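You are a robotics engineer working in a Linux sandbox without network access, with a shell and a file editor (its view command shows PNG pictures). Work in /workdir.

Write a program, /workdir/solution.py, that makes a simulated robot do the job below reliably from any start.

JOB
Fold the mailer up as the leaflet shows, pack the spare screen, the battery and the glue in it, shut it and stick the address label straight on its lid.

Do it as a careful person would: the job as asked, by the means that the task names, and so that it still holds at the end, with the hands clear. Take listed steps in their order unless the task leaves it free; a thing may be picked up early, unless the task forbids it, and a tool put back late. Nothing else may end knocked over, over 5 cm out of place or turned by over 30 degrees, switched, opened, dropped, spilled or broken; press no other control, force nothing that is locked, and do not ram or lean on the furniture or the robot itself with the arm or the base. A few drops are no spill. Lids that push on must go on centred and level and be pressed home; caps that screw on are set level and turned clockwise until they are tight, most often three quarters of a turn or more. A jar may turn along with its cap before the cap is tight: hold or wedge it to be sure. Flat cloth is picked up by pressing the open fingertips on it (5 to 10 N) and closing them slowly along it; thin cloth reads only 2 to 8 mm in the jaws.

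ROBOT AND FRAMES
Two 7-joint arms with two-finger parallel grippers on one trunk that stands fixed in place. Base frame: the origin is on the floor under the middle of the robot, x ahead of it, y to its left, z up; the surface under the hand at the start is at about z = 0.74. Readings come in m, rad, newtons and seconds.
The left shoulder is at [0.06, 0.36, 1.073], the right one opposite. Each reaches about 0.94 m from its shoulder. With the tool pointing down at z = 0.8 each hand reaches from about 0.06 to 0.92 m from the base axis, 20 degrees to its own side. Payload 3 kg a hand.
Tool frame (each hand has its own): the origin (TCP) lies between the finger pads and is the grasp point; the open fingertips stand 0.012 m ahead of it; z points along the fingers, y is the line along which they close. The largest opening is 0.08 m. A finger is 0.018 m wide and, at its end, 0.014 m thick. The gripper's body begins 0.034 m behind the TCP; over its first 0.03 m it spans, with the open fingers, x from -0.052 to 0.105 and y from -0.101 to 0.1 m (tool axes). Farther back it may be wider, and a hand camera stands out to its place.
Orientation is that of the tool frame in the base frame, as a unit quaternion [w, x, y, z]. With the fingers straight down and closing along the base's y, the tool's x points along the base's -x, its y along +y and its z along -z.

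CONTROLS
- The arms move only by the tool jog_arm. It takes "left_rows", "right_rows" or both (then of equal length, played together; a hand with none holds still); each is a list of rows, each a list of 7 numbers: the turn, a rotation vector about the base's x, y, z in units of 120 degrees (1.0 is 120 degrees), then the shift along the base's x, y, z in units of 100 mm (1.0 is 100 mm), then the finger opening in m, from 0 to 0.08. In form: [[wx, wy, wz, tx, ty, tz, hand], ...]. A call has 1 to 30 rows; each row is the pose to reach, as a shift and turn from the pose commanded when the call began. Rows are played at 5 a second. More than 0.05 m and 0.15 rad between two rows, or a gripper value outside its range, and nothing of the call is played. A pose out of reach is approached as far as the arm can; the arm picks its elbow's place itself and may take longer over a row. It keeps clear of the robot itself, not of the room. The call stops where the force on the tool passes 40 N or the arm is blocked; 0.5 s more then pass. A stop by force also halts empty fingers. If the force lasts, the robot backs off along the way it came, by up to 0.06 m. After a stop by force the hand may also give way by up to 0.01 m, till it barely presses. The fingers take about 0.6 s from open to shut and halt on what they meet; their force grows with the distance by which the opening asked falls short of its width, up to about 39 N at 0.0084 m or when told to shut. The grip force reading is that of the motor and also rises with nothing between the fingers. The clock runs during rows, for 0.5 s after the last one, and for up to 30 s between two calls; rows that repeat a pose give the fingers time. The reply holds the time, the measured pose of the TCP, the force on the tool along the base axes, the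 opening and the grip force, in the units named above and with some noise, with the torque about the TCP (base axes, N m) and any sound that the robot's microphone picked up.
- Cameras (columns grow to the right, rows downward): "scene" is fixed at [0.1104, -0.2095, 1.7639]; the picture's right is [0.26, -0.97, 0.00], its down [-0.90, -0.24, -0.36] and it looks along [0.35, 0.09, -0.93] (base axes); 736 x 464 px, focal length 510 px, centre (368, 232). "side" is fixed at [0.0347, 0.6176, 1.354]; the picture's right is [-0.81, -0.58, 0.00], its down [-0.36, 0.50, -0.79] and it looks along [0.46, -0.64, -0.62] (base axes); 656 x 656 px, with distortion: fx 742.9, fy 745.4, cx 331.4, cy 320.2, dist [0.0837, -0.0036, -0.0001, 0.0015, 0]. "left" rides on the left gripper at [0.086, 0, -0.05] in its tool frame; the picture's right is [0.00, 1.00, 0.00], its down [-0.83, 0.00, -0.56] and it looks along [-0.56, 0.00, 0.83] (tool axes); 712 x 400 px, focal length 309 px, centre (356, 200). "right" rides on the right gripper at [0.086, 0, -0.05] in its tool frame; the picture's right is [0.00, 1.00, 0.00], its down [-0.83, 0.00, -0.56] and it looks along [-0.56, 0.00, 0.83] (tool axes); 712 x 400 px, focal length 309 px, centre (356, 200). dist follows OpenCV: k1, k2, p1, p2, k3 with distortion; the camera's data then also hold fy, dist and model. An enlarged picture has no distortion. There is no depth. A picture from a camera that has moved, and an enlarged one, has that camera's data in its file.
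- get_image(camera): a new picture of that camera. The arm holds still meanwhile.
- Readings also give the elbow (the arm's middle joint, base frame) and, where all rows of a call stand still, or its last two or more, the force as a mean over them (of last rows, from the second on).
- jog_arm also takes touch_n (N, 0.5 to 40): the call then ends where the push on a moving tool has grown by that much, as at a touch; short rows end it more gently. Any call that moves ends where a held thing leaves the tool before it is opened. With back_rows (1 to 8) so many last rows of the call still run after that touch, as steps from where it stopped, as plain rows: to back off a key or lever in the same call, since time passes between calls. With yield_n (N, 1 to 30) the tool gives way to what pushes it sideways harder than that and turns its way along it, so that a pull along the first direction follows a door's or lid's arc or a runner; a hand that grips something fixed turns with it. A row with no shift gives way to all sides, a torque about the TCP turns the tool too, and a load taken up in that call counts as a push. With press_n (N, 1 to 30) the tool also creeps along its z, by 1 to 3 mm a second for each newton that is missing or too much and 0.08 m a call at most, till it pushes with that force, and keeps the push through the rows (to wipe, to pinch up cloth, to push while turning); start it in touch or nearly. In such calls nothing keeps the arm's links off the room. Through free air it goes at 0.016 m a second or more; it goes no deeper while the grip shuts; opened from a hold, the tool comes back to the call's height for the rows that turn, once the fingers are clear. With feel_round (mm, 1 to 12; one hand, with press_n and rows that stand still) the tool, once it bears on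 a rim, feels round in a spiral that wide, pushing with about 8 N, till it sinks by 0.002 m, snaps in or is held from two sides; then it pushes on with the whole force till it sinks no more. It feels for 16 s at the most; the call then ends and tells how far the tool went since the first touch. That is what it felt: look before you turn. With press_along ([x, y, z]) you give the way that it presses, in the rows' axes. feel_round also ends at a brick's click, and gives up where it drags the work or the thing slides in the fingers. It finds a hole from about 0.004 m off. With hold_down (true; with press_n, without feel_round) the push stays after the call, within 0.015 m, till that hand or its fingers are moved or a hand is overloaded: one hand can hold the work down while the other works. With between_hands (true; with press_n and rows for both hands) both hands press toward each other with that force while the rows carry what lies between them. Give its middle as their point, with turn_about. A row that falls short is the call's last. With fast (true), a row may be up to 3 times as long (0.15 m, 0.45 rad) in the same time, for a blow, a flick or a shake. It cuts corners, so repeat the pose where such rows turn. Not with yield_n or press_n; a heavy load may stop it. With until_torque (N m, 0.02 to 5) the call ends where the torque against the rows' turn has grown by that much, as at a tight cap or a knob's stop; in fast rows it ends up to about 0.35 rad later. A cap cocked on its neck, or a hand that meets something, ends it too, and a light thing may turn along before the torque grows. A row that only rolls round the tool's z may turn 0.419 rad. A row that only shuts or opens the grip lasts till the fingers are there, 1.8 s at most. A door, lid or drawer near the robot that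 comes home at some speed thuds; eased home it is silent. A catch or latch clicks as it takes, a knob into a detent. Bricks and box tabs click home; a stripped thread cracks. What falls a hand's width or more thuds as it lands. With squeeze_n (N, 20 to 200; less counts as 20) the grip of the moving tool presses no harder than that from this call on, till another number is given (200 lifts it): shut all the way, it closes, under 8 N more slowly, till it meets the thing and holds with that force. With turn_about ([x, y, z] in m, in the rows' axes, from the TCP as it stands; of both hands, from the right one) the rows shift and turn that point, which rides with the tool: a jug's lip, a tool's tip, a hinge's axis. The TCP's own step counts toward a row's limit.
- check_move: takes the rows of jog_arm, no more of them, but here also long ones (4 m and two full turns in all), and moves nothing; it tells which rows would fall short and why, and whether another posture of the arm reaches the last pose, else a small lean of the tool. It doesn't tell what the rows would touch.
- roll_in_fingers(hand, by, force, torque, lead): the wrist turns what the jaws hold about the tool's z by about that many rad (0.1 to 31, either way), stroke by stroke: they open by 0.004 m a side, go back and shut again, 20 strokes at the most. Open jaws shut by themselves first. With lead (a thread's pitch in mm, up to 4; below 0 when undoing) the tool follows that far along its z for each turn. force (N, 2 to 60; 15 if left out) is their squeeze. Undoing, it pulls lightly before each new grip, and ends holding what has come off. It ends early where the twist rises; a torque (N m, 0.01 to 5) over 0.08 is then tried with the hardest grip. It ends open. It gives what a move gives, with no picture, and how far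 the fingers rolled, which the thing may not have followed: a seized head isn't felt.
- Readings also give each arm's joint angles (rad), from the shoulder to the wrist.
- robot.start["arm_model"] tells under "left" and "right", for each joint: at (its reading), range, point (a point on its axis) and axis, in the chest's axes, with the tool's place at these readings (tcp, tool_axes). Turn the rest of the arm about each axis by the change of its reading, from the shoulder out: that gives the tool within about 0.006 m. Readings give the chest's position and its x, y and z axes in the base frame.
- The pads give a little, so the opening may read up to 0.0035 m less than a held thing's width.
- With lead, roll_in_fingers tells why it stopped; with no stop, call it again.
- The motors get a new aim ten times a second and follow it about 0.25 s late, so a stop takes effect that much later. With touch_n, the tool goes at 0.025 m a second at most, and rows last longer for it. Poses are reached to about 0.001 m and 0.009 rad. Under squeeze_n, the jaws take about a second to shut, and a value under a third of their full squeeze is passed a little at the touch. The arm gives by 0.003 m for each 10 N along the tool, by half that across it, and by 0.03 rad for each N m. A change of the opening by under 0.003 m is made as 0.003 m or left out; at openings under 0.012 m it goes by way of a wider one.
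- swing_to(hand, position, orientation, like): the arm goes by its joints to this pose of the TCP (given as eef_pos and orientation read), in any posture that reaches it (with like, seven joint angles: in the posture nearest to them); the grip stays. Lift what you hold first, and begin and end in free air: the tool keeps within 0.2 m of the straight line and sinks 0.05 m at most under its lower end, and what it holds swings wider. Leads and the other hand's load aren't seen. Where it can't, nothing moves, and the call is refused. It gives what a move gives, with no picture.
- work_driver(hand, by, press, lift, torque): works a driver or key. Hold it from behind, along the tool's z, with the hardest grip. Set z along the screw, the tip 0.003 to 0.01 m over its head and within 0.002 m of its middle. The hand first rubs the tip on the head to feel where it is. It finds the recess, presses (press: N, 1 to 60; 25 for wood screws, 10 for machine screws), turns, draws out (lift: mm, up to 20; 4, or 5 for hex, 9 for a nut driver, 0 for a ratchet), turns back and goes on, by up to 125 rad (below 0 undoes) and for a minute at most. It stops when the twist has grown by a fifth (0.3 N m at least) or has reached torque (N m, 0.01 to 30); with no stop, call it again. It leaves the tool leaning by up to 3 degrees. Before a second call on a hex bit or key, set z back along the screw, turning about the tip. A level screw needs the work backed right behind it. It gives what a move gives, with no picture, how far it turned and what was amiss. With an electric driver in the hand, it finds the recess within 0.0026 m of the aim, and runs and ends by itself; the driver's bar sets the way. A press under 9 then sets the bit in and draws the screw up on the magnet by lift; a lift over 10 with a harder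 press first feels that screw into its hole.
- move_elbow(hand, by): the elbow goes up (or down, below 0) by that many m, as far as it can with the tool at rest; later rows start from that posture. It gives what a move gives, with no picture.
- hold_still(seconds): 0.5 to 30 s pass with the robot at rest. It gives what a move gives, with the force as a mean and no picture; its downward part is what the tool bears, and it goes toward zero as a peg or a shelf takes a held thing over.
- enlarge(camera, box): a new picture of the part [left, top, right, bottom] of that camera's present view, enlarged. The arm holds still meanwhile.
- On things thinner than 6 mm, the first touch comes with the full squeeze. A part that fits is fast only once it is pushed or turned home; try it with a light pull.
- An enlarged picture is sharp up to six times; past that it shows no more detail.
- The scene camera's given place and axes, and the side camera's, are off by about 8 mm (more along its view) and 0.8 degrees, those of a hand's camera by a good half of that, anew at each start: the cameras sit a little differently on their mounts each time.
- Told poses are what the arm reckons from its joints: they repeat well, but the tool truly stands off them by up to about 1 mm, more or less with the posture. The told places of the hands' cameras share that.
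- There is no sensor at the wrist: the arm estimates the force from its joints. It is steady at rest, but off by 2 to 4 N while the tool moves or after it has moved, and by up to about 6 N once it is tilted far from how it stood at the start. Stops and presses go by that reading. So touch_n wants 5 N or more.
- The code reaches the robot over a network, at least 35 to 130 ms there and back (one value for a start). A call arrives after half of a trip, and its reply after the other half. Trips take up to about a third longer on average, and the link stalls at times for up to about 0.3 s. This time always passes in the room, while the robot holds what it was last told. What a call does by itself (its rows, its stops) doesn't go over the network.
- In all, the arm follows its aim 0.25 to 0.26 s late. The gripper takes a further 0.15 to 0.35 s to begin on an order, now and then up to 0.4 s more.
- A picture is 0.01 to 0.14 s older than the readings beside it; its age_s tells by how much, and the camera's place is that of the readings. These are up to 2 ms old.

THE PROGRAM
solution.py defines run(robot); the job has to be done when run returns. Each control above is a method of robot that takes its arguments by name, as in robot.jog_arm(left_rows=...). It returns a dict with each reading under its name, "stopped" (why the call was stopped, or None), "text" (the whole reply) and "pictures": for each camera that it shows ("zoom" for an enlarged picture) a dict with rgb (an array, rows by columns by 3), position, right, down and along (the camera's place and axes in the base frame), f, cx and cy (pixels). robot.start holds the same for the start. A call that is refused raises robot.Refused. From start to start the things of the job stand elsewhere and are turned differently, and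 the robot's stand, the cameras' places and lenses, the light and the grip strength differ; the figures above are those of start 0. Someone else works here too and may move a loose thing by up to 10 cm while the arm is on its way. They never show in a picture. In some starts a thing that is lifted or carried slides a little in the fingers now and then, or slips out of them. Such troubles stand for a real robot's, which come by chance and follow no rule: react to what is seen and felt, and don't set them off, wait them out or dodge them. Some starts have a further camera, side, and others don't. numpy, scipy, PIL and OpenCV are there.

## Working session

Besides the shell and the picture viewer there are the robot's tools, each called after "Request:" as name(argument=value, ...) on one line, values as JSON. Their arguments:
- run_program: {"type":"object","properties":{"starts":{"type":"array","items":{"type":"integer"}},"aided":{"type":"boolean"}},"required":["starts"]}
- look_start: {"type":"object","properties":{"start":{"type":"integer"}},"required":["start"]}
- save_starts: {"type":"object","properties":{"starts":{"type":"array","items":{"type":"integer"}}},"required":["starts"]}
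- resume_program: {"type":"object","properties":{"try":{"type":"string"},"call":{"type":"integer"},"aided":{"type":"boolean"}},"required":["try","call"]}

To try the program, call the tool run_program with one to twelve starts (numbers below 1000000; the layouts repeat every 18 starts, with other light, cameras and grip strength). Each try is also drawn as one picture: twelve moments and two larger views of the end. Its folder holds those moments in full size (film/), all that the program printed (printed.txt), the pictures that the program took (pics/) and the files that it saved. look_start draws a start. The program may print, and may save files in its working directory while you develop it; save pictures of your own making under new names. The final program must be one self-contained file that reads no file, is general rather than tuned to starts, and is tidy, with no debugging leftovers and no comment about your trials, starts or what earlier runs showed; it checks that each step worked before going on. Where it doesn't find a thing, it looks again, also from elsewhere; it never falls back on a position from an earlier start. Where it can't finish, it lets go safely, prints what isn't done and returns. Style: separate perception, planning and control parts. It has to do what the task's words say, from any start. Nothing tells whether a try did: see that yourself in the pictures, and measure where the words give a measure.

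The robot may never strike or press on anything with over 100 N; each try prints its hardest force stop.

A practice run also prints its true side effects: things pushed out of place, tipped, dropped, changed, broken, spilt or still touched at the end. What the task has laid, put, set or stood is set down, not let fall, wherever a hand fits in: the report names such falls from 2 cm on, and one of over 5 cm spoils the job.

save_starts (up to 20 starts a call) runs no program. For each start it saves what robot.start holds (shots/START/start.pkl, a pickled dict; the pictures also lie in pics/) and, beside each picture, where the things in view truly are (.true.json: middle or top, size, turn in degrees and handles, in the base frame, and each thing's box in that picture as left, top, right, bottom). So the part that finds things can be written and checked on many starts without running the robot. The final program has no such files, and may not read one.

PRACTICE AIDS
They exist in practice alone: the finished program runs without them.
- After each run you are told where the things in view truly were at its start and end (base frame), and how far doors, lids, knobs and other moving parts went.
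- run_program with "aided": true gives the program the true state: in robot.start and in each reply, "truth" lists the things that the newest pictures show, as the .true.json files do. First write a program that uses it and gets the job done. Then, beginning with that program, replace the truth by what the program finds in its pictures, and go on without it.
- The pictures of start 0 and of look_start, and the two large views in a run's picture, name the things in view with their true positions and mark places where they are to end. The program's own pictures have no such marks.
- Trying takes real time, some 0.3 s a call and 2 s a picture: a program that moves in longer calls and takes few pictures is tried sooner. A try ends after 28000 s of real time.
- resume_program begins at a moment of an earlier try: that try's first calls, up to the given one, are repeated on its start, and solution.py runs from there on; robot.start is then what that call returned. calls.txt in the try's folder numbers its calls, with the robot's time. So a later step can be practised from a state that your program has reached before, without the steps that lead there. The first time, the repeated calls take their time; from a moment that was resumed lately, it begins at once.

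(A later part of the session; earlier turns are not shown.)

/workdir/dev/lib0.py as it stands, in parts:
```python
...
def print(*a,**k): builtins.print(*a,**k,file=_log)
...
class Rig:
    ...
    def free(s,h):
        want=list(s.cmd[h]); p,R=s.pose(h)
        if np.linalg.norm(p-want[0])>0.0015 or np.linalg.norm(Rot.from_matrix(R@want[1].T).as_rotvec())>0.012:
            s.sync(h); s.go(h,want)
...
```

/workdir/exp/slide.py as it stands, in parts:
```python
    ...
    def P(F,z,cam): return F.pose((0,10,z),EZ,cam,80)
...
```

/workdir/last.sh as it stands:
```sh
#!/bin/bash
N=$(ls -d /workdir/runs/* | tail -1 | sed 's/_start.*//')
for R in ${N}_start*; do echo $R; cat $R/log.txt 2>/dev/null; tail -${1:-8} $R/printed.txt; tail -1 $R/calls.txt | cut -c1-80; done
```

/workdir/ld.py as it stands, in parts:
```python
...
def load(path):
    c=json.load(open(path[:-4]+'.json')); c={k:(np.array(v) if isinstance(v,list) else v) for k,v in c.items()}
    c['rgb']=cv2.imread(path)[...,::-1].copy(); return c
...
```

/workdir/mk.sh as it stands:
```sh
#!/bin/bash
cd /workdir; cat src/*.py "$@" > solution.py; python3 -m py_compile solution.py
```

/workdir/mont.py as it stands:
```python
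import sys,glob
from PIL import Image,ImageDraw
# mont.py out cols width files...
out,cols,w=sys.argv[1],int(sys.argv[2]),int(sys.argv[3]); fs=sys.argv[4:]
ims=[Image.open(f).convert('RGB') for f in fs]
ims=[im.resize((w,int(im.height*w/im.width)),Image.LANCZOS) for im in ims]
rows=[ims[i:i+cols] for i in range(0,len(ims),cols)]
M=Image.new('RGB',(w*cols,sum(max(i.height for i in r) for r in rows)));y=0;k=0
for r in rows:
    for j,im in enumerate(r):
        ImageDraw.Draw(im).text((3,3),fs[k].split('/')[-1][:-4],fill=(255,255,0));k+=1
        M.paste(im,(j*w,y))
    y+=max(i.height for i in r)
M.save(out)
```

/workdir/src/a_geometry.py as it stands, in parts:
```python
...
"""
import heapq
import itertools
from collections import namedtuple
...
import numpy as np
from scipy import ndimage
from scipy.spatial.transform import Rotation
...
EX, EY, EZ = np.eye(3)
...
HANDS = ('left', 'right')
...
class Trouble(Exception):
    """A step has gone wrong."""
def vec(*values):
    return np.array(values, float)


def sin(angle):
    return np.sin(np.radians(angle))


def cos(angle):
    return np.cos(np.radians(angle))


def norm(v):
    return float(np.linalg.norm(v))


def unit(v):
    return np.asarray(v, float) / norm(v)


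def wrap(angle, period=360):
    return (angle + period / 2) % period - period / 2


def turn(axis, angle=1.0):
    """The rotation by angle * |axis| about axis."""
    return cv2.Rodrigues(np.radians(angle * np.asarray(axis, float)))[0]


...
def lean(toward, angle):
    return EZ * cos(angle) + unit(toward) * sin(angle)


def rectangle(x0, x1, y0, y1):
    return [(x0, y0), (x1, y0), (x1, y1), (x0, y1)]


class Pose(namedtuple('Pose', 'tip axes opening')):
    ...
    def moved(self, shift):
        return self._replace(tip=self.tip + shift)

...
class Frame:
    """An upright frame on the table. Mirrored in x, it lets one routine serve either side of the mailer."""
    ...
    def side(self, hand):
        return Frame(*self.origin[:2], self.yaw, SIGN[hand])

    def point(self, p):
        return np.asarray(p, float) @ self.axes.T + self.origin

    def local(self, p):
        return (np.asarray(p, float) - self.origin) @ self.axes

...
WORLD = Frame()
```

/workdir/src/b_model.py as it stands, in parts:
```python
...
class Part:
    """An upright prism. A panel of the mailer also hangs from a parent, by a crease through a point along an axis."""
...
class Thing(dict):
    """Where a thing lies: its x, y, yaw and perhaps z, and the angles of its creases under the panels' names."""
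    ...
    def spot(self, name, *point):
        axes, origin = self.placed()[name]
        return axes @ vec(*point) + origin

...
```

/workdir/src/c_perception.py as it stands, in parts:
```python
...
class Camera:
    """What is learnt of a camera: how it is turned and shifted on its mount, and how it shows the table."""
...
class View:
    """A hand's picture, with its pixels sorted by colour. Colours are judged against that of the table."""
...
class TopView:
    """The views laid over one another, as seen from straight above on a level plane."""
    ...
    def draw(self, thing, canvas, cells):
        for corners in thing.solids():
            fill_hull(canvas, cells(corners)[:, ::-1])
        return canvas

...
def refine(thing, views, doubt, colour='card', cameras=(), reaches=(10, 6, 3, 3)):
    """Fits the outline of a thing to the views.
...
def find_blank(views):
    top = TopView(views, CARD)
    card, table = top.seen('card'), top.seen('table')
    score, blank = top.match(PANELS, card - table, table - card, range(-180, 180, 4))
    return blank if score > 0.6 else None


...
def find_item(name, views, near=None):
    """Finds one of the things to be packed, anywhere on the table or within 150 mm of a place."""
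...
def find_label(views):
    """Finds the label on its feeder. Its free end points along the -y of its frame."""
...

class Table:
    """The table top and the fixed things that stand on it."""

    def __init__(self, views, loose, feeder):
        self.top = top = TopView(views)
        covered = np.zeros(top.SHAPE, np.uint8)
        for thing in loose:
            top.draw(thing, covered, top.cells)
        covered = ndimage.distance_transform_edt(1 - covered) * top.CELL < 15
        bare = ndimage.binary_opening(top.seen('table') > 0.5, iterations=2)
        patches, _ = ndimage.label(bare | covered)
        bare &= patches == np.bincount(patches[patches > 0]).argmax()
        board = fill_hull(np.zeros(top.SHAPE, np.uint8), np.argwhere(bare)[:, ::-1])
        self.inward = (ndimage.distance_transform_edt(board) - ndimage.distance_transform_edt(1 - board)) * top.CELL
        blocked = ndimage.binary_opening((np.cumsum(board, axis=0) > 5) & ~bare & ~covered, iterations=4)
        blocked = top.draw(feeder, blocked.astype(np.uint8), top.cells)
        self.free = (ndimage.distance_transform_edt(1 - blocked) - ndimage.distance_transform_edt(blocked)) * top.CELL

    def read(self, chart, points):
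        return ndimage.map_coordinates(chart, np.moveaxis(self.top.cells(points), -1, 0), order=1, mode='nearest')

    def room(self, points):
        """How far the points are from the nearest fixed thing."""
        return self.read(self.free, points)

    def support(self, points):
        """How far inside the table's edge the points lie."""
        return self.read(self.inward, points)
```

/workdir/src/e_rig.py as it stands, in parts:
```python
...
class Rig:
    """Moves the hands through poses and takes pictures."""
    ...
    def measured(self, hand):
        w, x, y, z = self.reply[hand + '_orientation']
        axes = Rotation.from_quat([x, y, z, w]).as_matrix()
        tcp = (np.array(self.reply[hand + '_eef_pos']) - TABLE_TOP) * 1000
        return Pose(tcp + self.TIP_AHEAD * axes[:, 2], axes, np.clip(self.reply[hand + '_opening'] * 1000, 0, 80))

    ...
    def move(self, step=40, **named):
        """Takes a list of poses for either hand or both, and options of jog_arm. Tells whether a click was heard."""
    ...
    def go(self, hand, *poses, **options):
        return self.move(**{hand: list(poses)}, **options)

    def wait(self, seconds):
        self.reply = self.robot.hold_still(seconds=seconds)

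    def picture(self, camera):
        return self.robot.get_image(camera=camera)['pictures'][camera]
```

View /workdir/pics/m.png

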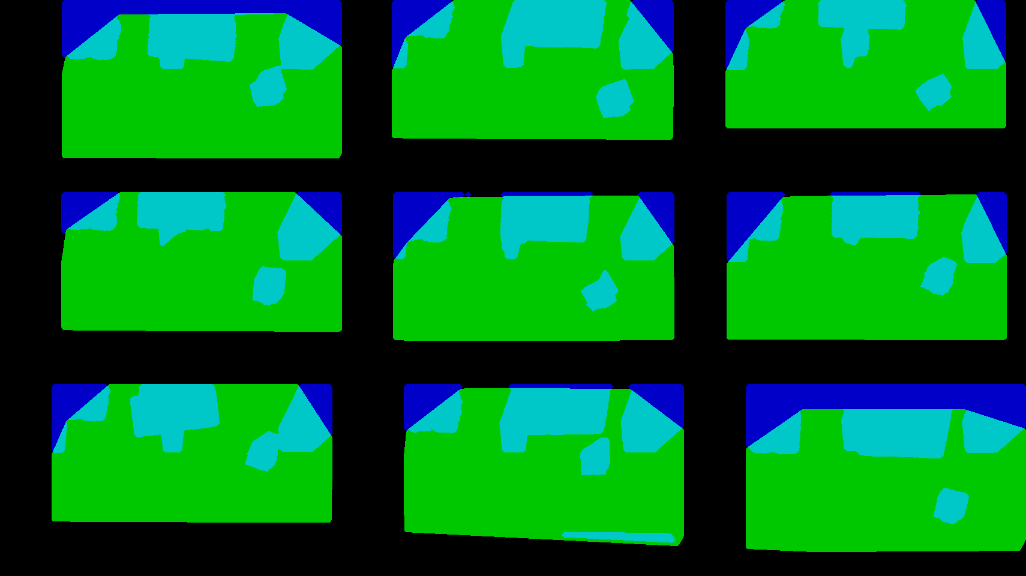

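```bash
cd /workdir; python3 - <<'EOF'
p='src/c_perception.py'; s=open(p).read()
a=s.index("class Table:")
s=s[:a]+'''class Table:
    """The front and left edges of the table, and the fixed things that stand on it."""

    def __init__(self, views, loose, feeder):
        self.top = top = TopView(views)
        covered = self.distance_from(loose) < 15
        bare = ndimage.binary_opening(top.seen('table') > 0.5, iterations=2)
        patches, _ = ndimage.label(bare | covered)
        bare &= patches == np.bincount(patches[patches > 0]).argmax()
        x, y = top.points[..., 0], top.points[..., 1]
        front = self.edge(x, y, bare & (abs(y) < 450), covered)
        left = self.edge(-y.T[::-1], x.T[::-1], (bare & (front > 20) & (front < 350)).T[::-1], covered.T[::-1])
        self.inward = np.minimum(front, left[::-1].T)
        blocked = ndimage.binary_opening((self.inward > 15) & ~bare & ~covered, iterations=4)
        self.free = self.signed_distance(blocked | (self.distance_from([feeder]) < 0))

    @staticmethod
    def edge(depth, along, bare, covered):
        """How far each cell lies behind the line at which the bare table begins, going down the columns."""
        columns = np.flatnonzero(bare.any(axis=0))
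        first = bare[:, columns].argmax(axis=0)
        plain = ~covered[np.maximum(first - 3, 0), columns]
        cells = first[plain], columns[plain]
        slope, offset = stats.siegelslopes(depth[cells], along[cells])
        return depth - offset - slope * along

    def signed_distance(self, mask):
        return (ndimage.distance_transform_edt(~mask) - ndimage.distance_transform_edt(mask)) * self.top.CELL

    def distance_from(self, things):
        """A chart of the distance from the things."""
        canvas = np.zeros(self.top.SHAPE, np.uint8)
        for thing in things:
            self.top.draw(thing, canvas, self.top.cells)
        return self.signed_distance(canvas > 0)

    def read(self, chart, points):
        return ndimage.map_coordinates(chart, self.top.cells(points).T, order=1, mode='nearest').min()

    def room(self, points):
        """The least distance of the points from a fixed thing."""
        return self.read(self.free, points)

    def support(self, points):
        """The least distance by which the points lie inside the table's edge."""
        return self.read(self.inward, points)
'''
open(p,'w').write(s)
p='src/a_geometry.py'; s=open(p).read()
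s=s.replace("import heapq\n","").replace("from scipy import ndimage","from scipy import ndimage, stats")
open(p,'w').write(s)
EOF
cat > src/d1_layout.py <<'EOF'


# ======================================================================================================
# Planning: where to work
# ======================================================================================================

SHOULDERS = {'left': vec(60, 360, 333), 'right': vec(60, -360, 333)}
OUTWARD = {'left': EY, 'right': -EY}
HAND_OUTLINE = np.array([(0, 103, 0), (0, -103, 0), (20, 60, 0), (20, -60, 0), (-20, 60, 0), (-20, -60, 0),
                         (105, 22, 0), (105, -22, 0), (-55, 22, 0), (-55, -22, 0)])


def area(*rectangles):
    return {str(bounds): Part(rectangle(*bounds), 0) for bounds in rectangles}


# The front and back walls are raised with the blank lying crosswise, so that each hand has one end of it on its
# own side; the rest is done with the front wall toward the robot. These areas hold the blank and the hands.
CROSSWISE_AREA = area((-230, 230, -55, 55), (-135, 135, -240, 270), (-60, 110, 270, 370))
SQUARE_AREA = area((-375, 375, -45, 30), (-290, 290, -110, 110), (-220, 220, 0, 190), (-130, 130, 0, 280))


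def reach_margin(hand, pose):
    """How far the wrist is from being too near the shoulder or too far from it."""
    span = norm(pose.tip - 219 * pose.axes[:, 2] - SHOULDERS[hand])
    return min(span - 315, 775 - span)


def hand_room(table, pose):
    return table.room(pose.tip + HAND_OUTLINE @ pose.axes.T)


def work_places(table):
    """The two places of the mailer, as the areas that the work takes up there."""
    def best(parts, yaw, footing, wish):
        turned = Thing(parts, dict(x=0, y=0, yaw=yaw))
        outline, footing = turned.outline(), turned.frame.point([footing])

        def cost(place):
            place = vec(*place, 0)
            return (10 * max(0, 20 - table.room(outline + place)) + 20 * max(0, -table.support(footing + place))
                    + norm(place - wish))

        x, y = min(itertools.product(range(390, 680, 10), range(-120, 220, 10)), key=cost)
        return turned.but(dict(x=x, y=y))

    return best(CROSSWISE_AREA, 0, (-195, 0, 0), vec(470, -30, 0)), best(SQUARE_AREA, -90, (0, -75, 0), vec(470, 20, 0))


def offset_from(mailer, place):
    """How far the mailer is from a place; a degree counts as 3 mm."""
    return max(norm(mailer.frame.origin - place.frame.origin), 3 * abs(wrap(mailer['yaw'] - place['yaw'])))


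def plan_route(mailer, place, table):
    """Frames that lead to a place: a shift to where there is room to turn, the turn and another shift."""
    start, goal = mailer.frame, place.frame
    outline = start.local(mailer.outline())[::2]
    change = wrap(goal.yaw - start.yaw)

    def route(via, change):
        stops = [vec(*start.origin[:2], start.yaw), vec(*via, start.yaw), vec(*via, start.yaw + change),
                 vec(*goal.origin[:2], start.yaw + change)]
        return [start] + [Frame(*values) for a, b in zip(stops, stops[1:])
                          for values in np.linspace(a, b, int(norm((b - a) * (1, 1, 3)) / 15) + 2)[1:]]

    def cost(frames):
        crowding = sum(max(0, 20 - table.room(frame.point(outline))) for frame in frames)
        overhang = sum(max(0, 60 - table.support(frame.point([(0, 30, 0)]))) for frame in frames)
        return crowding + overhang + 3 * len(frames)

    vias = [start.origin[:2]] + [goal.origin[:2] + (x, y) for x in range(-120, 91, 30) for y in range(-90, 151, 30)]
    return min((route(via, change) for via in vias), key=cost)


# The flat blank is carried between two closed hands, each with its fingertips in an inside corner of the outline.
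CORNER_PAIRS = [((130 * s, 50.5), (-130 * s, -50.5)) for s in (1, -1)] + [((73 * s, 208.5), (-130 * s, -50.5)) for s in (1, -1)]


def corner_pose(frame, corner, camera, z=0.8, gap=0.0):
    half = vec(9, 13.3) if camera[0] else vec(13.3, 9)
    return frame.pose((*(corner + np.sign(corner) * (half + gap)), z), EZ, camera, 0)


def plan_corner_grip(route, table):
    """The corner and the camera's side for each hand that last for the longest part of the route, and its length."""
    def margins(hand, corner, camera, other):
        for frame in route:
            pose = corner_pose(frame, corner, camera)
            apart = unit(frame.point((*corner, 0)) - frame.point((*other, 0)))
            yield min(reach_margin(hand, pose), hand_room(table, pose) - 5, table.support([pose.tip]) - 15,
                      (apart @ OUTWARD[hand] - cos(52)) * 300, (pose.axes[:, 0] @ OUTWARD[hand] - cos(100)) * 300)

    options = {(hand, corner, other, tuple(camera)): np.minimum.accumulate(list(margins(hand, corner, camera, other)))
               for pair in CORNER_PAIRS for corner, other in (pair, pair[::-1]) for hand in HANDS
               for camera in (EX, EY, -EX, -EY)}
    grips = [(left, right) for left in options for right in options
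             if (left[0], right[0]) == HANDS and left[1:3] == right[2:0:-1]]
    for slack in (0, 10, 25, 50):
        def merit(grip):
            margin = np.minimum(options[grip[0]], options[grip[1]])
            return (margin > -slack).sum(), np.minimum(margin, 40).mean()

        grip = max(grips, key=merit)
        if merit(grip)[0] >= min(5, len(route)):
            return {hand: (corner, vec(*camera)) for hand, corner, _, camera in grip}, merit(grip)[0]
    raise Trouble('no way to get hold of the blank')


def finger_spots(item, offset=0):
    return item.frame.point([(offset + x, y, 0) for x in (-10, 10) for y in (-58, -42, 42, 58)])


def plan_parking(item, others, busy, table):
    """A place for an item that is clear of the busy areas and from which it can be taken again."""
    chart, neighbours = table.distance_from(busy), table.distance_from(others)
    gripped = np.vstack([other.frame.point([(x, y, 0) for x in range(-60, 61, 20) for y in (-58, 58)]) for other in others])

    def cost(place):
        outline, frame = place.outline(), place.frame
        pose = frame.pose((0, 0, 10), EZ, EX, 0)
        spots = np.vstack([finger_spots(place, offset) for offset in (-50, 0, 50)])
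        margins = (table.read(chart, outline) - 20, table.support(outline) - 12, table.room(outline) - 50,
                   reach_margin('left', pose) - 25, table.read(neighbours, np.vstack([outline, spots])) - 8,
                   np.linalg.norm(gripped[:, None] - outline, axis=2).min() - 10)
        return -20 * sum(min(0, margin) for margin in margins) + norm(frame.origin - item.frame.origin) / 4 - place['y']

    return min((item.but(dict(x=x, y=y, yaw=yaw)) for x in range(300, 821, 20) for y in range(200, 661, 20)
                for yaw in (0, 90)), key=cost)
EOF
cat > src/d2_poses.py <<'EOF'


# ======================================================================================================
# Planning: the poses of the hands
# ======================================================================================================

FINGER = 13.3


def survey_pose(hand, shift=0.0):
    return WORLD.pose(vec(380 + shift, 0, 450) + (300 + shift) * OUTWARD[hand], lean(EX, 10), -EX, 80)


def look_pose(hand, middle):
    """High beside the mailer, with the camera looking in at it."""
    middle = np.clip(middle, (400, -80, 0), (600, 170, 0))
    return WORLD.pose(middle + 175 * OUTWARD[hand] + 300 * EZ, EZ, OUTWARD[hand], 80)


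def jaw(frame, point, tilt, opening, out=EX, camera=-EY, inner=False, forward=0):
    """Jaws that close along `out` and lean that way. The point is the tip of the outer finger's pad, or with
    `inner` that of the inner finger's back."""
    nod = turn(EX, forward)
    across = nod @ (out * cos(tilt) - EZ * sin(tilt))
    distance = -opening / 2 - FINGER if inner else opening / 2
    return frame.pose(vec(*point) - across * distance, nod @ lean(out, tilt), nod @ camera, opening)


def nose(frame, point, out, tilt=0):
    """Both fingertips side by side, with their inner edges at the point."""
    across = out * cos(tilt) - EZ * sin(tilt)
    return frame.pose(vec(*point) + 8.5 * across, lean(out, tilt), across, 60)


def fingertip(frame, point, up, camera, opening, along, ahead):
    """A hand with a given spot of its tips at the point: `ahead` toward the camera and `along` the jaws."""
    up = unit(up)
    camera = unit(camera - up * (up @ camera))
    return frame.pose(vec(*point) - camera * ahead - np.cross(up, camera) * along, up, camera, opening)


class EndWalls:
    """The front wall is worked by the right hand; the tuck flap, and the back wall by way of it, by the left."""

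    def __init__(self, mailer):
        self.mailer, self.frame = mailer, mailer.frame.side('left')

    def front(self, y, z, tilt=2.5):
        return jaw(self.frame, (22, y, z), tilt, 80, -EY, EX)

    def back(self, y, z, tilt=2.5):
        return jaw(self.frame, (0, y, z), tilt, 80, EY, -EX)

    def front_stop(self, y, z):
        return nose(self.frame, (0, y, z), -EY)

    def back_stop(self, y, z):
        return nose(self.frame, (0, y, z), EY)

    def hold(self, z):
        return hold_flat(self.frame, z)

    @staticmethod
    def level(z):
        """The lean that keeps the idle finger just over the card while the working one is at height z."""
        return max(-10, np.degrees(np.arcsin((3.5 - z) / (80 if z < 3.5 else 93))))

    def front_lift(self, angle, squeeze):
        z = 0.5 + (64 - squeeze) * sin(angle)
        return self.front(-46 - (67 - squeeze) * cos(angle), z, self.level(z))

    def tuck_lift(self, angle, squeeze):
        z = 0.5 + (59 - squeeze) * sin(angle)
        return self.back(205.5 + (62 - squeeze) * cos(angle), z - 3.5, self.level(z))

    def front_fold(self, angle):
        edge, slope = BLANK.but({'front': angle}).spot('front', 0, -113, 0), max(angle, 70)
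        return self.front(edge[1] + 3 + 11 * cos(slope), max(6, edge[2] - 11 * sin(slope)), 20)

    def back_fold(self, angle):
        give = np.clip(0.8 * angle, 0, 8)
        angles = {'back': angle, 'lid': give, 'tuck': self.mailer['tuck'] + 0.35 * give}
        edge, slope = BLANK.but(angles).spot('tuck', 0, 267.5, 0), max(sum(angles.values()), 68)
        return self.back(edge[1] - 12 * cos(slope), max(7, edge[2] - 12 * sin(slope)), 22)


def hold_flat(side, z):
    """Fingertips over the lining of a side wall that still lies flat."""
    return nose(side, (178, 0, z + 17 * sin(15)), EX, 15)


def front_grip(frame, angle, opening, lift=0):
    """Astride the standing front wall."""
    up = vec(0, -cos(angle), sin(angle))
    return frame.pose(vec(25, -49, 1.5) + up * (40 + lift), up, EX, opening)


def item_grip(item, way, offset=0, pitch=0, lift=0, opening=80):
    """Across an item, 7 mm deep, with the camera toward one of its ends and the fingers `offset` that way."""
    height = item.parts['body'].height
    return item.frame.pose((way * offset, 0, height - 7 + lift), lean(EX * way, pitch), EX * way, opening)
EOF
cat > src/f_job.py <<'EOF'


# ======================================================================================================
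# Control: the job
# ======================================================================================================

CREASE_TIME = 15


class Job:
    def __init__(self, robot):
        self.rig = Rig(robot)
        self.cameras = {hand: Camera() for hand in HANDS}
        self.mailer = self.label = self.table = self.crosswise = self.square = None
        self.items, self.views, self.unsure = {}, [], {}

    # ---- Looking

    def view(self, hand):
        return View(self.rig.picture(hand), self.cameras[hand], self.rig.measured(hand))

    def look_from(self, poses):
        """Brings the hands straight up, then to the poses, and takes a picture with each."""
        rig = self.rig
        rig.move(**{hand: [rig.aim[hand].moved(EZ * max(0, min(pose.tip[2], 260) - rig.aim[hand].tip[2])), pose]
                    for hand, pose in poses.items()})
        return [self.view(hand) for hand in poses]

    def look(self):
        """Finds the mailer again, with the angles of the creases that have been worked since the last look."""
        middle = self.mailer.frame.point((0, 40, 0))
        for shift in ((0, 0, 0), (-50, 0, 60), (50, 0, 60)):
            self.views = self.look_from({hand: look_pose(hand, middle).moved(vec(*shift)) for hand in HANDS})
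            mailer, share = track(self.mailer, self.views, self.unsure)
            if share > 0.3:
                self.mailer, self.unsure = mailer, {}
                return
        raise Trouble('the mailer is not to be seen')

    def expect(self, name, angle, low, high):
        self.mailer, self.unsure[name] = self.mailer.but({name: angle}), (low, high)

    def survey(self):
        """Finds everything, and learns from the blank how the cameras sit on the hands."""
        views = []
        for shift in (0, 80, -60):
            views += self.look_from({hand: survey_pose(hand, shift) for hand in HANDS})
            blank = find_blank(views)
            if blank is None:
                continue
            views += self.look_from({hand: look_pose(hand, blank.frame.point((0, 40, 0))) for hand in HANDS})
            self.mailer, share = refine(blank, views, dict(x=20, y=20, yaw=5), cameras=list(self.cameras.values()))
            self.items = {name: find_item(name, views) for name in ITEM_SIZES}
            self.label = find_label(views)
            if share > 0.6 and None not in (self.label, *self.items.values()):
                self.table = Table(views, [self.mailer, *self.items.values()], Thing(FEEDER, self.label))
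                self.crosswise, self.square = work_places(self.table)
                return
        raise Trouble('not all of the things are to be seen')

    # ---- Making room

    def make_room(self):
        """Sets aside the items that lie where the blank or the hands will go."""
        busy = [self.crosswise, self.square]
        for start, place in ((self.mailer, self.crosswise), (self.mailer.but(self.crosswise), self.square)):
            shape = start if place is self.crosswise else Thing(area((-230, 230, -70, 110)), start)
            busy += [shape.but(dict(x=frame.origin[0], y=frame.origin[1], yaw=frame.yaw))
                     for frame in plan_route(shape, place, self.table)]
        chart = self.table.distance_from(busy)
        for _ in range(8):
            in_the_way = [name for name, item in self.items.items() if self.table.read(chart, item.outline()) < 12]
            if not in_the_way:
                return
            name = max(in_the_way, key=lambda name: self.items[name]['y'])
            others = [item for other, item in self.items.items() if other != name]
            self.set_aside(name, plan_parking(self.items[name], others, busy, self.table))
        raise Trouble('the items could not be moved out of the way')

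    def set_aside(self, name, place):
        rig = self.rig
        way, pitch = self.take(name, 0)
        if way is None:
            return
        ways = [(place.frame.axes[:, 0] * w) @ unit(vec(-0.3, 1, 0)) for w in (1, -1)]
        way = 1 if ways[0] > ways[1] else -1
        rig.go('left', item_grip(place, way, 0, pitch, 30, 0))
        rig.go('left', item_grip(place, way, 0, pitch, 1, 0), step=8)
        rig.go('left', item_grip(place, way, 0, pitch, 1, 80))
        rig.go('left', item_grip(place, way, 0, pitch, 150, 80))
        self.items[name] = find_item(name, [self.view('left')], place.frame.origin) or place

    def take(self, name, offset):
        rig, item = self.rig, self.items[name]
        way = 1 if item.frame.axes[:, 0] @ unit(vec(-0.3, 1, 0)) > 0 else -1
        pitch = max((0, 15, -15, 28, -28), key=lambda p: min(10, reach_margin('left', item_grip(item, way, offset, p))))
        rig.go('left', item_grip(item, way, offset, pitch, 150))
        seen = find_item(name, [self.view('left')], item.frame.origin)
        item = self.items[name] = seen.but({'yaw': item['yaw'] + wrap(seen['yaw'] - item['yaw'], 180)})
        rig.go('left', item_grip(item, way, offset, pitch, 60), item_grip(item, way, offset, pitch))
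        rig.go('left', item_grip(item, way, offset, pitch, 0, 0), squeeze_n=20)
        rig.go('left', item_grip(item, way, offset, pitch, 30, 0))
        return way, pitch

    # ---- Moving the mailer

    def bring_to(self, place, tolerance=25):
        for _ in range(7):
            if offset_from(self.mailer, place) < tolerance:
                return
            route = plan_route(self.mailer, place, self.table)
            frame = self.carry_by_wall(route) if self.mailer['front'] > 50 else self.carry_by_corners(route)
            self.mailer = self.mailer.but(dict(x=frame.origin[0], y=frame.origin[1], yaw=frame.yaw))
            self.look()
        raise Trouble('the mailer could not be brought to its place')

    def carry_by_corners(self, route):
        grip, count = plan_corner_grip(route, self.table)

        def both(frames, *levels, step=40):
            self.rig.move(step=step, **{hand: [corner_pose(frame, *grip[hand], *level) for frame in frames for level in levels]
                                        for hand in HANDS})

        both(route[:1], (120, 8), (12, 8))
        both(route[:1], (0.8, 7), (0.8, 0), step=4)
        both(route[:count], (0.8, 0), step=16)
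        both(route[count - 1:count], (1.5, 4), (20, 6), (100, 6))
        return route[count - 1]

    def carry_by_wall(self, route):
        rig, angle = self.rig, np.clip(self.mailer['front'], 70, 88)
        rig.go('right', front_grip(route[0], angle, 40, 130), front_grip(route[0], angle, 40))
        rig.go('right', front_grip(route[0], angle, 0), squeeze_n=20)
        rig.go('right', *[front_grip(frame, angle, 0) for frame in route], step=16)
        rig.go('right', front_grip(route[-1], angle, 40))
        rig.go('right', front_grip(route[-1], angle, 40, 130))
        return route[-1]

    # ---- Front and back walls

    def crease_front(self):
        """Lifts the front wall off the table by friction, pushing on its edge against the other hand."""
        rig, plan = self.rig, EndWalls(self.mailer)
        rig.move(left=[plan.back_stop(270, 130), plan.back_stop(270, 6)],
                 right=[plan.front(-125, 130, 20), plan.front(-121, 8)])
        rig.go('left', plan.back_stop(270, -4), step=3)
        rig.go('right', plan.front(-117.5, 0.7), plan.front(-101, 0.7), step=3)
        self.expect('front', 15, 0, 60)
        rig.go('right', *[plan.front_lift(*at) for at in ((4, 12), (8, 12), (13, 12), (18, 11), (24, 10), (30, 10),
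                                                          (37, 10), (44, 10), (50, 10))])
        rig.go('right', *[plan.front_lift(*at) for at in ((45, 2), (33, -3), (20, -6))], plan.front(-125, 20, 10), step=20)
        rig.move(left=[plan.back_stop(275, 40)], right=[plan.front(-128, 60, 10)])

    def crease_tuck(self):
        rig, plan = self.rig, EndWalls(self.mailer)
        rig.move(left=[plan.back(285, 130, 15), plan.back(275, 8)],
                 right=[plan.front_stop(-125, 130), plan.front_stop(-116, 6)])
        rig.go('right', plan.front_stop(-111, 4))
        rig.go('left', plan.back(270, 0.5), plan.back(264, 0), plan.back(253, -3), step=3)
        self.expect('tuck', 15, 0, 60)
        self.expect('front', self.mailer['front'], 0, 60)
        rig.go('left', *[plan.tuck_lift(*at) for at in ((4, 14), (8, 14), (13, 14), (18, 13), (24, 12), (30, 11),
                                                        (37, 10), (44, 9))])
        rig.go('left', *[plan.tuck_lift(*at) for at in ((42, 2), (33, -3), (20, -6))], plan.back(280, 20, 10), step=20)
        rig.move(left=[plan.back(280, 60, 10)], right=[plan.front_stop(-125, 40)])

    def raise_front(self):
        """Folds the front wall far over and holds it there, so that it springs back to nearly upright."""
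        rig, plan = self.rig, EndWalls(self.mailer)
        start = self.mailer['front'] - 3
        rig.move(left=[plan.back_stop(275, 130), plan.back_stop(272, 8), plan.back_stop(265, 6)],
                 right=[plan.front(-125, 130, 20), plan.front(-120, 8, 20)])
        self.expect('front', 82, 0, 110)
        rig.go('right', *map(plan.front_fold, np.linspace(start, 141, 20)), step=20)
        rig.wait(CREASE_TIME)
        rig.go('right', *map(plan.front_fold, range(132, 60, -7)))
        rig.move(left=[plan.back_stop(280, 60)], right=[rig.aim['right'].moved(60 * EZ)])

    def raise_back(self):
        """The same for the back wall, with the lid as the lever."""
        rig, plan = self.rig, EndWalls(self.mailer)
        rig.move(left=[plan.back(280, 130, 22), plan.back(276, 7, 22)], right=[plan.hold(150), plan.hold(8)])
        rig.go('right', plan.hold(-4), step=3)
        self.expect('back', 80, 0, 110)
        self.expect('lid', 0, -10, 20)
        rig.go('left', *map(plan.back_fold, np.linspace(-2, 140, 30)))
        rig.wait(CREASE_TIME)
        rig.go('left', *map(plan.back_fold, range(132, 50, -7)))
        rig.move(left=[rig.aim['left'].moved(60 * EZ)], right=[plan.hold(60)])

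    # ---- The whole

    def achieve(self, what, place, done, action, tries=3):
        """Repeats an action till a look shows that it has worked."""
        for _ in range(tries):
            if done():
                return
            self.bring_to(place)
            action()
            self.look()
        if not done():
            raise Trouble(what)

    def run(self):
        self.survey()
        self.make_room()
        self.look()
        self.bring_to(self.crosswise, 12)
        self.achieve('front', self.crosswise, lambda: self.mailer['front'] > 9, self.crease_front)
        self.achieve('tuck', self.crosswise, lambda: self.mailer['tuck'] > 9, self.crease_tuck)
        self.achieve('front up', self.crosswise, lambda: self.mailer['front'] > 65, self.raise_front)
        self.achieve('back up', self.crosswise, lambda: self.mailer['back'] > 65, self.raise_back)
        self.bring_to(self.square, 12)


def run(robot):
    Job(robot).run()
EOF
cat > exp/dbg.py <<'EOF'


# ---------------- development only
import builtins, pickle, time, sys
np.set_printoptions(precision=0, suppress=True, linewidth=200)
_log=open('log.txt','w',buffering=1)
def log(*a): builtins.print(*a,file=_log)
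_NAMES={'front wall':'front','back wall':'back','lid':'lid','tuck flap':'tuck'}
for _s in HANDS:
    for _a,_b in (('front ear','front ear'),('back ear','back ear'),('outer wall','wall'),('wall top','rim'),('inner wall','lining'),('lid wing','wing')): _NAMES[f'{_s} {_a}']=f'{_s} {_b}'
def short(n): return {'front':'F','back':'B','lid':'LID','tuck':'T'}.get(n) or n[0].upper()+{'front ear':'fe','back ear':'be','wall':'ow','rim':'top','lining':'iw','wing':'wing'}[n.split(' ',1)[1]]
def arm_balls(model,q,side):
    R=np.eye(3); t=np.zeros(3); P=[]; Ax=[]
    for p,a,d in zip(np.array(model['point']),np.array(model['axis']),np.array(q)-model['at']):
        P.append(R@p+t); Ax.append(R@a); Rj=turn(a,np.degrees(d)); t=t+R@(p-Rj@p); R=R@Rj
    tcp=R@np.array(model['tcp'])+t; up=unit(P[6]-tcp); w=P[5]; f=Ax[4]*np.sign(Ax[4]@(P[3]-w)); s=-Ax[5]*side
    caps={'elbow':(P[3]-Ax[3]*0.06,P[3]+Ax[3]*0.06,0.06),'fore':(w+f*0.36,w+f*0.2,0.06),'blade':(w+f*0.2+s*0.06,w+s*0.085,0.042),'l6':(w+s*0.05,w-s*0.0,0.055),'l7':(tcp+up*0.11,tcp+up*0.25,0.047)}
    out={k:(np.linspace(a,b,9),r) for k,(a,b,r) in caps.items()}
    y=R@np.array(model['tool_axes'])[1]; out['hand']=(np.linspace(tcp+up*0.07-y*0.075,tcp+up*0.07+y*0.075,9),0.03)
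    return out
class Spy:
    """counts calls, keeps the newest truth, notes forces, joint limits and the gap between the arms"""
    def __init__(s,robot,n=0):
        s.robot=robot; s.start=robot.start; s.Refused=robot.Refused; s.n=n; s.T={}; s.fresh={}; s.fmax=0; s.gap=(999,''); s.lim=(9,''); s.last=robot.start
        s.arms=robot.start.get('arm_model') or pickle.load(open('/workdir/shots/0/start.pkl','rb'))['arm_model']
    def __getattr__(s,name):
        def call(**k):
            r=getattr(s.robot,name)(**k); s.n+=1
            for t in r.get('truth',[]): s.T[t['name']]=t; s.fresh[t['name']]=s.n
            if r.get('stopped'): log(f'  #{s.n} STOP',r['stopped'][:130])
            if name!='check_move' and 'out of reach' in r['text']: log(f'  #{s.n}',[l[:200] for l in r['text'].split('\n') if 'reach' in l])
            for l in r['text'].split('\n'):
                if 'heard' in l: log(f'  #{s.n}',l[:80])
            if 'left_eef_pos' in r:
                s.last=r; s.fmax=max(s.fmax,*[norm(r[h+'_contact_force']) for h in HANDS])
                a,b=(arm_balls(s.arms[h],r[h+'_joint angles'],g) for h,g in (('left',1),('right',-1)))
                s.gap=min(s.gap,*[(round(1000*(np.linalg.norm(A[:,None]-B,axis=2).min()-ra-rb)),f'{i}/{j}#{s.n}') for i,(A,ra) in a.items() for j,(B,rb) in b.items()])
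                for h in HANDS:
                    q=np.array(r[h+'_joint angles']); lo,hi=np.array(s.arms[h]['range']).T; m=np.minimum(q-lo,hi-q); s.lim=min(s.lim,(round(float(m.min()),2),f'{h[0]}q{m.argmin()+1}#{s.n}'))
            if TRACE and name in('jog_arm','hold_still'): log(f'    #{s.n}',*[f'{h[0]}F{np.array(r[h+"_contact_force"])}o{r[h+"_opening"]*1000:.0f}' for h in HANDS],s.angles(s.n))
            return r
        return call
    def true(s,since): return {_NAMES[n[7:]]:t['now'] for n,t in s.T.items() if 'now' in t and s.fresh[n]>=since}
    def angles(s,since): return ' '.join(f'{short(k)}={v:.0f}' for k,v in s.true(since).items() if abs(v)>1.5)
TRACE=False
_look=Job.look; _track=track; _shares=[]
def track(*a,**k):
    r=_track(*a,**k); _shares.append(r[1]); return r
def look(self,*a,**k):
    unsure=dict(self.unsure); before=self.mailer; _look(self,*a,**k); spy=self.rig.robot; m=self.mailer; T=spy.true(spy.n-1); t=spy.T.get('mailer')
    s=f"#{spy.n} look {m['x']:.0f},{m['y']:.0f},{wrap(m['yaw']):.0f} s{_shares[-1]:.2f}"
    if t and spy.fresh['mailer']>=spy.n-1: s+=f" err {m['x']-t['centre'][0]*1000:.0f},{m['y']-t['centre'][1]*1000:.0f},{wrap(m['yaw']-t['yaw']):.0f}"+(f" tilt{t['tilt']}" if t['tilt'] else '')
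    s+=' '+' '.join(f'{short(k)}={m[k]:.0f}'+(f'({T[k]:.0f})' if k in T else '') for k in PANELS if k in m and (k in unsure or (k in T and abs(T[k]-m[k])>5)))
    s+=f' |F{spy.fmax:.0f}'+(f' gap{spy.gap}' if spy.gap[0]<30 else '')+(f' lim{spy.lim}' if spy.lim[0]<0.15 else ''); spy.fmax=0; spy.gap=(999,''); spy.lim=(9,'')
    log(s); self.saved[spy.n]=pickle.dumps({k:v for k,v in self.__dict__.items() if k in('mailer','label','crosswise','square','items','packed','locked','cameras','stage')})
    open(f'state{spy.n}.pkl','wb').write(self.saved[spy.n]); pickle.dump((before,unsure,T,t),open(f'truth{spy.n}.pkl','wb'))
Job.look=look; Job.saved={}
def _announce(name):
    f=getattr(Job,name)
    def g(self,*a,**k):
        log(f'#{self.rig.robot.n} {name}',*[x for x in a if isinstance(x,(str,int))]); return f(self,*a,**k)
    setattr(Job,name,g)
for _n in list(Job.__dict__):
    if _n.split('_')[0] in('crease','raise','carry','fold','lock','set','bend','pack','shut','stick','press','peel'): _announce(_n)
_survey=Job.survey
def survey(self):
    _survey(self); T=self.rig.robot.T
    e=lambda b,n,p: vec(b['x']-T[n]['centre'][0]*1000,b['y']-T[n]['centre'][1]*1000,wrap(b['yaw']-T[n]['yaw'],p)) if n in T else ''
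    log('survey',e(self.mailer,'mailer',360),*[e(i,n,180) for n,i in self.items.items()],e(self.label,'address label',360),'places',*[(p['x'],p['y'],round(self.table.room(p.outline()))) for p in (self.crosswise,self.square)])
    t=self.table; np.savez_compressed('table.npz',free=t.free.astype('f2'),inward=t.inward.astype('f2'))
Job.survey=survey
import types
_m=sys.modules.setdefault('jobmod',types.ModuleType('jobmod'))
for _c in (Thing,Part,Camera): _c.__module__='jobmod'; setattr(_m,_c.__name__,_c)
_run=run
def run(robot): _run(Spy(robot))
EOF
./mk.sh exp/dbg.py
```

```text
(no output)
```

Request:
run_program(starts=[14], aided=true)

```text
start 14: the program crashed; ended at 60 s after 33 calls; force stops 1, the hardest at 40 N; side effects: order mailer right front ear is still touched; order mailer left back ear is still touched; picture: runs/097_start14/film.png
truly, at the start (base frame, m): mailer middle [0.449, 0.106, 0.741], turned -86.0 degrees; spare screen middle [0.583, 0.398, 0.748], turned -55.0 degrees; mailer inside top [0.453, 0.106, 0.743], turned -86.0 degrees; battery middle [0.48, 0.523, 0.748], turned -6.0 degrees; glue middle [0.7, 0.265, 0.749], turned -145.0 degrees; address label middle [0.588, -0.326, 0.815], turned -82.0 degrees; mailer left inner wall middle [0.435, 0.297, 0.741], turned to -0.0 degrees (shut 90.0, open 0.0); label feeder middle [0.628, -0.32, 0.777], turned -82.0 degrees; mailer right lid wing middle [0.616, 0.017, 0.741], turned to 0.0 degrees (shut 90.0, open 0.0); mailer left wall top middle [0.437, 0.262, 0.741], turned to -0.0 degrees (shut 90.0, open 0.0); mailer right back ear middle [0.536, 0.005, 0.741], turned to 0.0 degrees (shut 90.0, open 0.0); mailer left outer wall middle [0.44, 0.226, 0.741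], turned to -0.0 degrees (shut 90.0, open 0.0); mailer right inner wall middle [0.463, -0.086, 0.741], turned to -0.0 degrees (shut 90.0, open 0.0); mailer left back ear middle [0.521, 0.217, 0.741], turned to 0.0 degrees (shut 90.0, open 0.0); mailer right wall top middle [0.46, -0.051, 0.741], turned to -0.0 degrees (shut 90.0, open 0.0); mailer right outer wall middle [0.457, -0.015, 0.741], turned to -0.0 degrees (shut 90.0, open 0.0)
truly, at the end (base frame, m): mailer middle [0.503, 0.047, 0.742], turned -84.0 degrees; spare screen middle [0.58, 0.66, 0.748], turned 0.0 degrees; mailer inside top [0.507, 0.047, 0.743], turned -84.0 degrees; battery middle [0.48, 0.523, 0.748], turned -6.0 degrees; glue middle [0.442, 0.66, 0.749], turned 0.0 degrees; address label middle [0.588, -0.326, 0.815], turned -82.0 degrees; mailer right front ear middle [0.434, -0.067, 0.742], turned to 0.1 degrees (shut 90.0, open 0.0); mailer left back ear middle [0.572, 0.161, 0.742], turned to 0.1 degrees (shut 90.0, open 0.0); mailer left wall top middle [0.488, 0.203, 0.742], turned to 0.0 degrees (shut 90.0, open 0.0); mailer right wall top middle [0.518, -0.109, 0.742], turned to 0.1 degrees (shut 90.0, open 0.0); mailer left outer wall middle [0.491, 0.167, 0.742], turned to 0.0 degrees (shut 90.0, open 0.0); mailer right outer wall middle [0.515, -0.073, 0.742], turned to 0.0 degrees (shut 90.0, open 0.0); mailer left inner wall middle [0.485, 0.238, 0.742], turned to 0.0 degrees (shut 90.0, open 0.0); mailer right inner wall middle [0.522, -0.144, 0.742], turned to -0.0 degrees (shut 90.0, open 0.0); mailer left lid wing middle [0.653, 0.163, 0.742], turned to 0.0 degrees (shut 90.0, open 0.0); mailer front wall middle [0.422, 0.039, 0.742], turned to 0.0 degrees (shut 90.0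, open 0.0)
truly, parts that move: mailer left inner wall turns from 90 (shut) to 0 (open) degrees: -0 at the start, -0 to -0 on the way, 0 at the end; mailer right lid wing turns from 90 (shut) to 0 (open) degrees: 0 at the start, 0 to 0 on the way, 0 at the end; mailer left wall top turns from 90 (shut) to 0 (open) degrees: -0 at the start, -0 to -0 on the way, 0 at the end; mailer right back ear turns from 90 (shut) to 0 (open) degrees: 0 at the start, 0 to 0 on the way, 0 at the end; mailer left outer wall turns from 90 (shut) to 0 (open) degrees: -0 at the start, -0 to -0 on the way, 0 at the end; mailer right inner wall turns from 90 (shut) to 0 (open) degrees: -0 at the start, -0 to -0 on the way, -0 at the end; mailer left back ear turns from 90 (shut) to 0 (open) degrees: 0 at the start, 0 to 0.1 on the way, 0.1 at the end; mailer right wall top turns from 90 (shut) to 0 (open) degrees: -0 at the start, -0 to 0.1 on the way, 0.1 at the end
Traceback (most recent call last):
  File "solution.py", line 1149, in run
    def run(robot): _run(Spy(robot))
                    ~~~~^^^^^^^^^^^^
  File "solution.py", line 1073, in run
    Job(robot).run()
    ~~~~~~~~~~~~~~^^
  File "solution.py", line 1064, in run
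    self.bring_to(self.crosswise, 12)
    ~~~~~~~~~~~~~^^^^^^^^^^^^^^^^^^^^
  File "solution.py", line 968, in bring_to
    frame = self.carry_by_wall(route) if self.mailer['front'] > 50 else self.carry_by_corners(route)
                                                                        ~~~~~~~~~~~~~~~~~~~~~^^^^^^^
  File "solution.py", line 1134, in g
    log(f'#{self.rig.robot.n} {name}',*[x for x in a if isinstance(x,(str,int))]); return f(self,*a,**k)
                                                                                          ~^^^^^^^^^^^^^
  File "solution.py", line 982, in carry_by_corners
    both(route[:count], (0.8, 0), step=16)
    ~~~~^^^^^^^^^^^^^^^^^^^^^^^^^^^^^^^^^^
  File "solution.py", line 977, in both
    self.rig.move(step=step, **{hand: [corner_pose(frame, *grip[hand], *level) for frame in frames for level in levels]
    ~~~~~~~~~~~~~^^^^^^^^^^^^^^^^^^^^^^^^^^^^^^^^^^^^^^^^^^^^^^^^^^^^^^^^^^^^^^^^^^^^^^^^^^^^^^^^^^^^^^^^^^^^^^^^^^^^^^
  File "solution.py", line 834, in move
    raise Trouble('a move was stopped: ' + stopped)
<run_path>.Trouble: a move was stopped: stopped in row 8 (left hand): the force on the tool passed its limit at 40 N (the readings are from after the stop); the commanded pose is now the measured one
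```

```bash
cd /workdir; ./last.sh 0
```

```text
/workdir/runs/097_start14
survey [-0. -0.  0.] [ 2.  1. -0.] [ -0. -23.   1.] [ 2.  1. -0.] [-1. -2. -0.] places (570, 10, 26) (450, 40, 21)
#7 set_aside spare screen
#17 set_aside glue
#30 look 449,105,-86 s0.79 err 0,-1,0  |F3
#30 carry_by_corners
  #33 STOP stopped in row 8 (left hand): the force on the tool passed its limit at 40 N (the readings are from after the stop); the commanded
33 60.4 s jog_arm
```

```bash
cd /workdir; tail -4 runs/097_start14/calls.txt | cut -c1-300; ls runs/097_start14 runs/097_start14/film; python3 mont.py pics/m.png 2 800 runs/097_start14/film/*1[12]*.png
```

```text
30 52.6 s get_image
31 56.6 s jog_arm
32 58.4 s jog_arm
33 60.4 s jog_arm
runs/097_start14:
calls.txt
film
film.png
log.txt
pics
printed.txt
solution.py
state30.pkl
table.npz
truth30.pkl

runs/097_start14/film:
00_0s.png
01_11s.png
02_17s.png
03_17s.png
04_24s.png
05_33s.png
06_39s.png
07_44s.png
08_52s.png
09_52s.png
10_58s.png
11_60s.png
```

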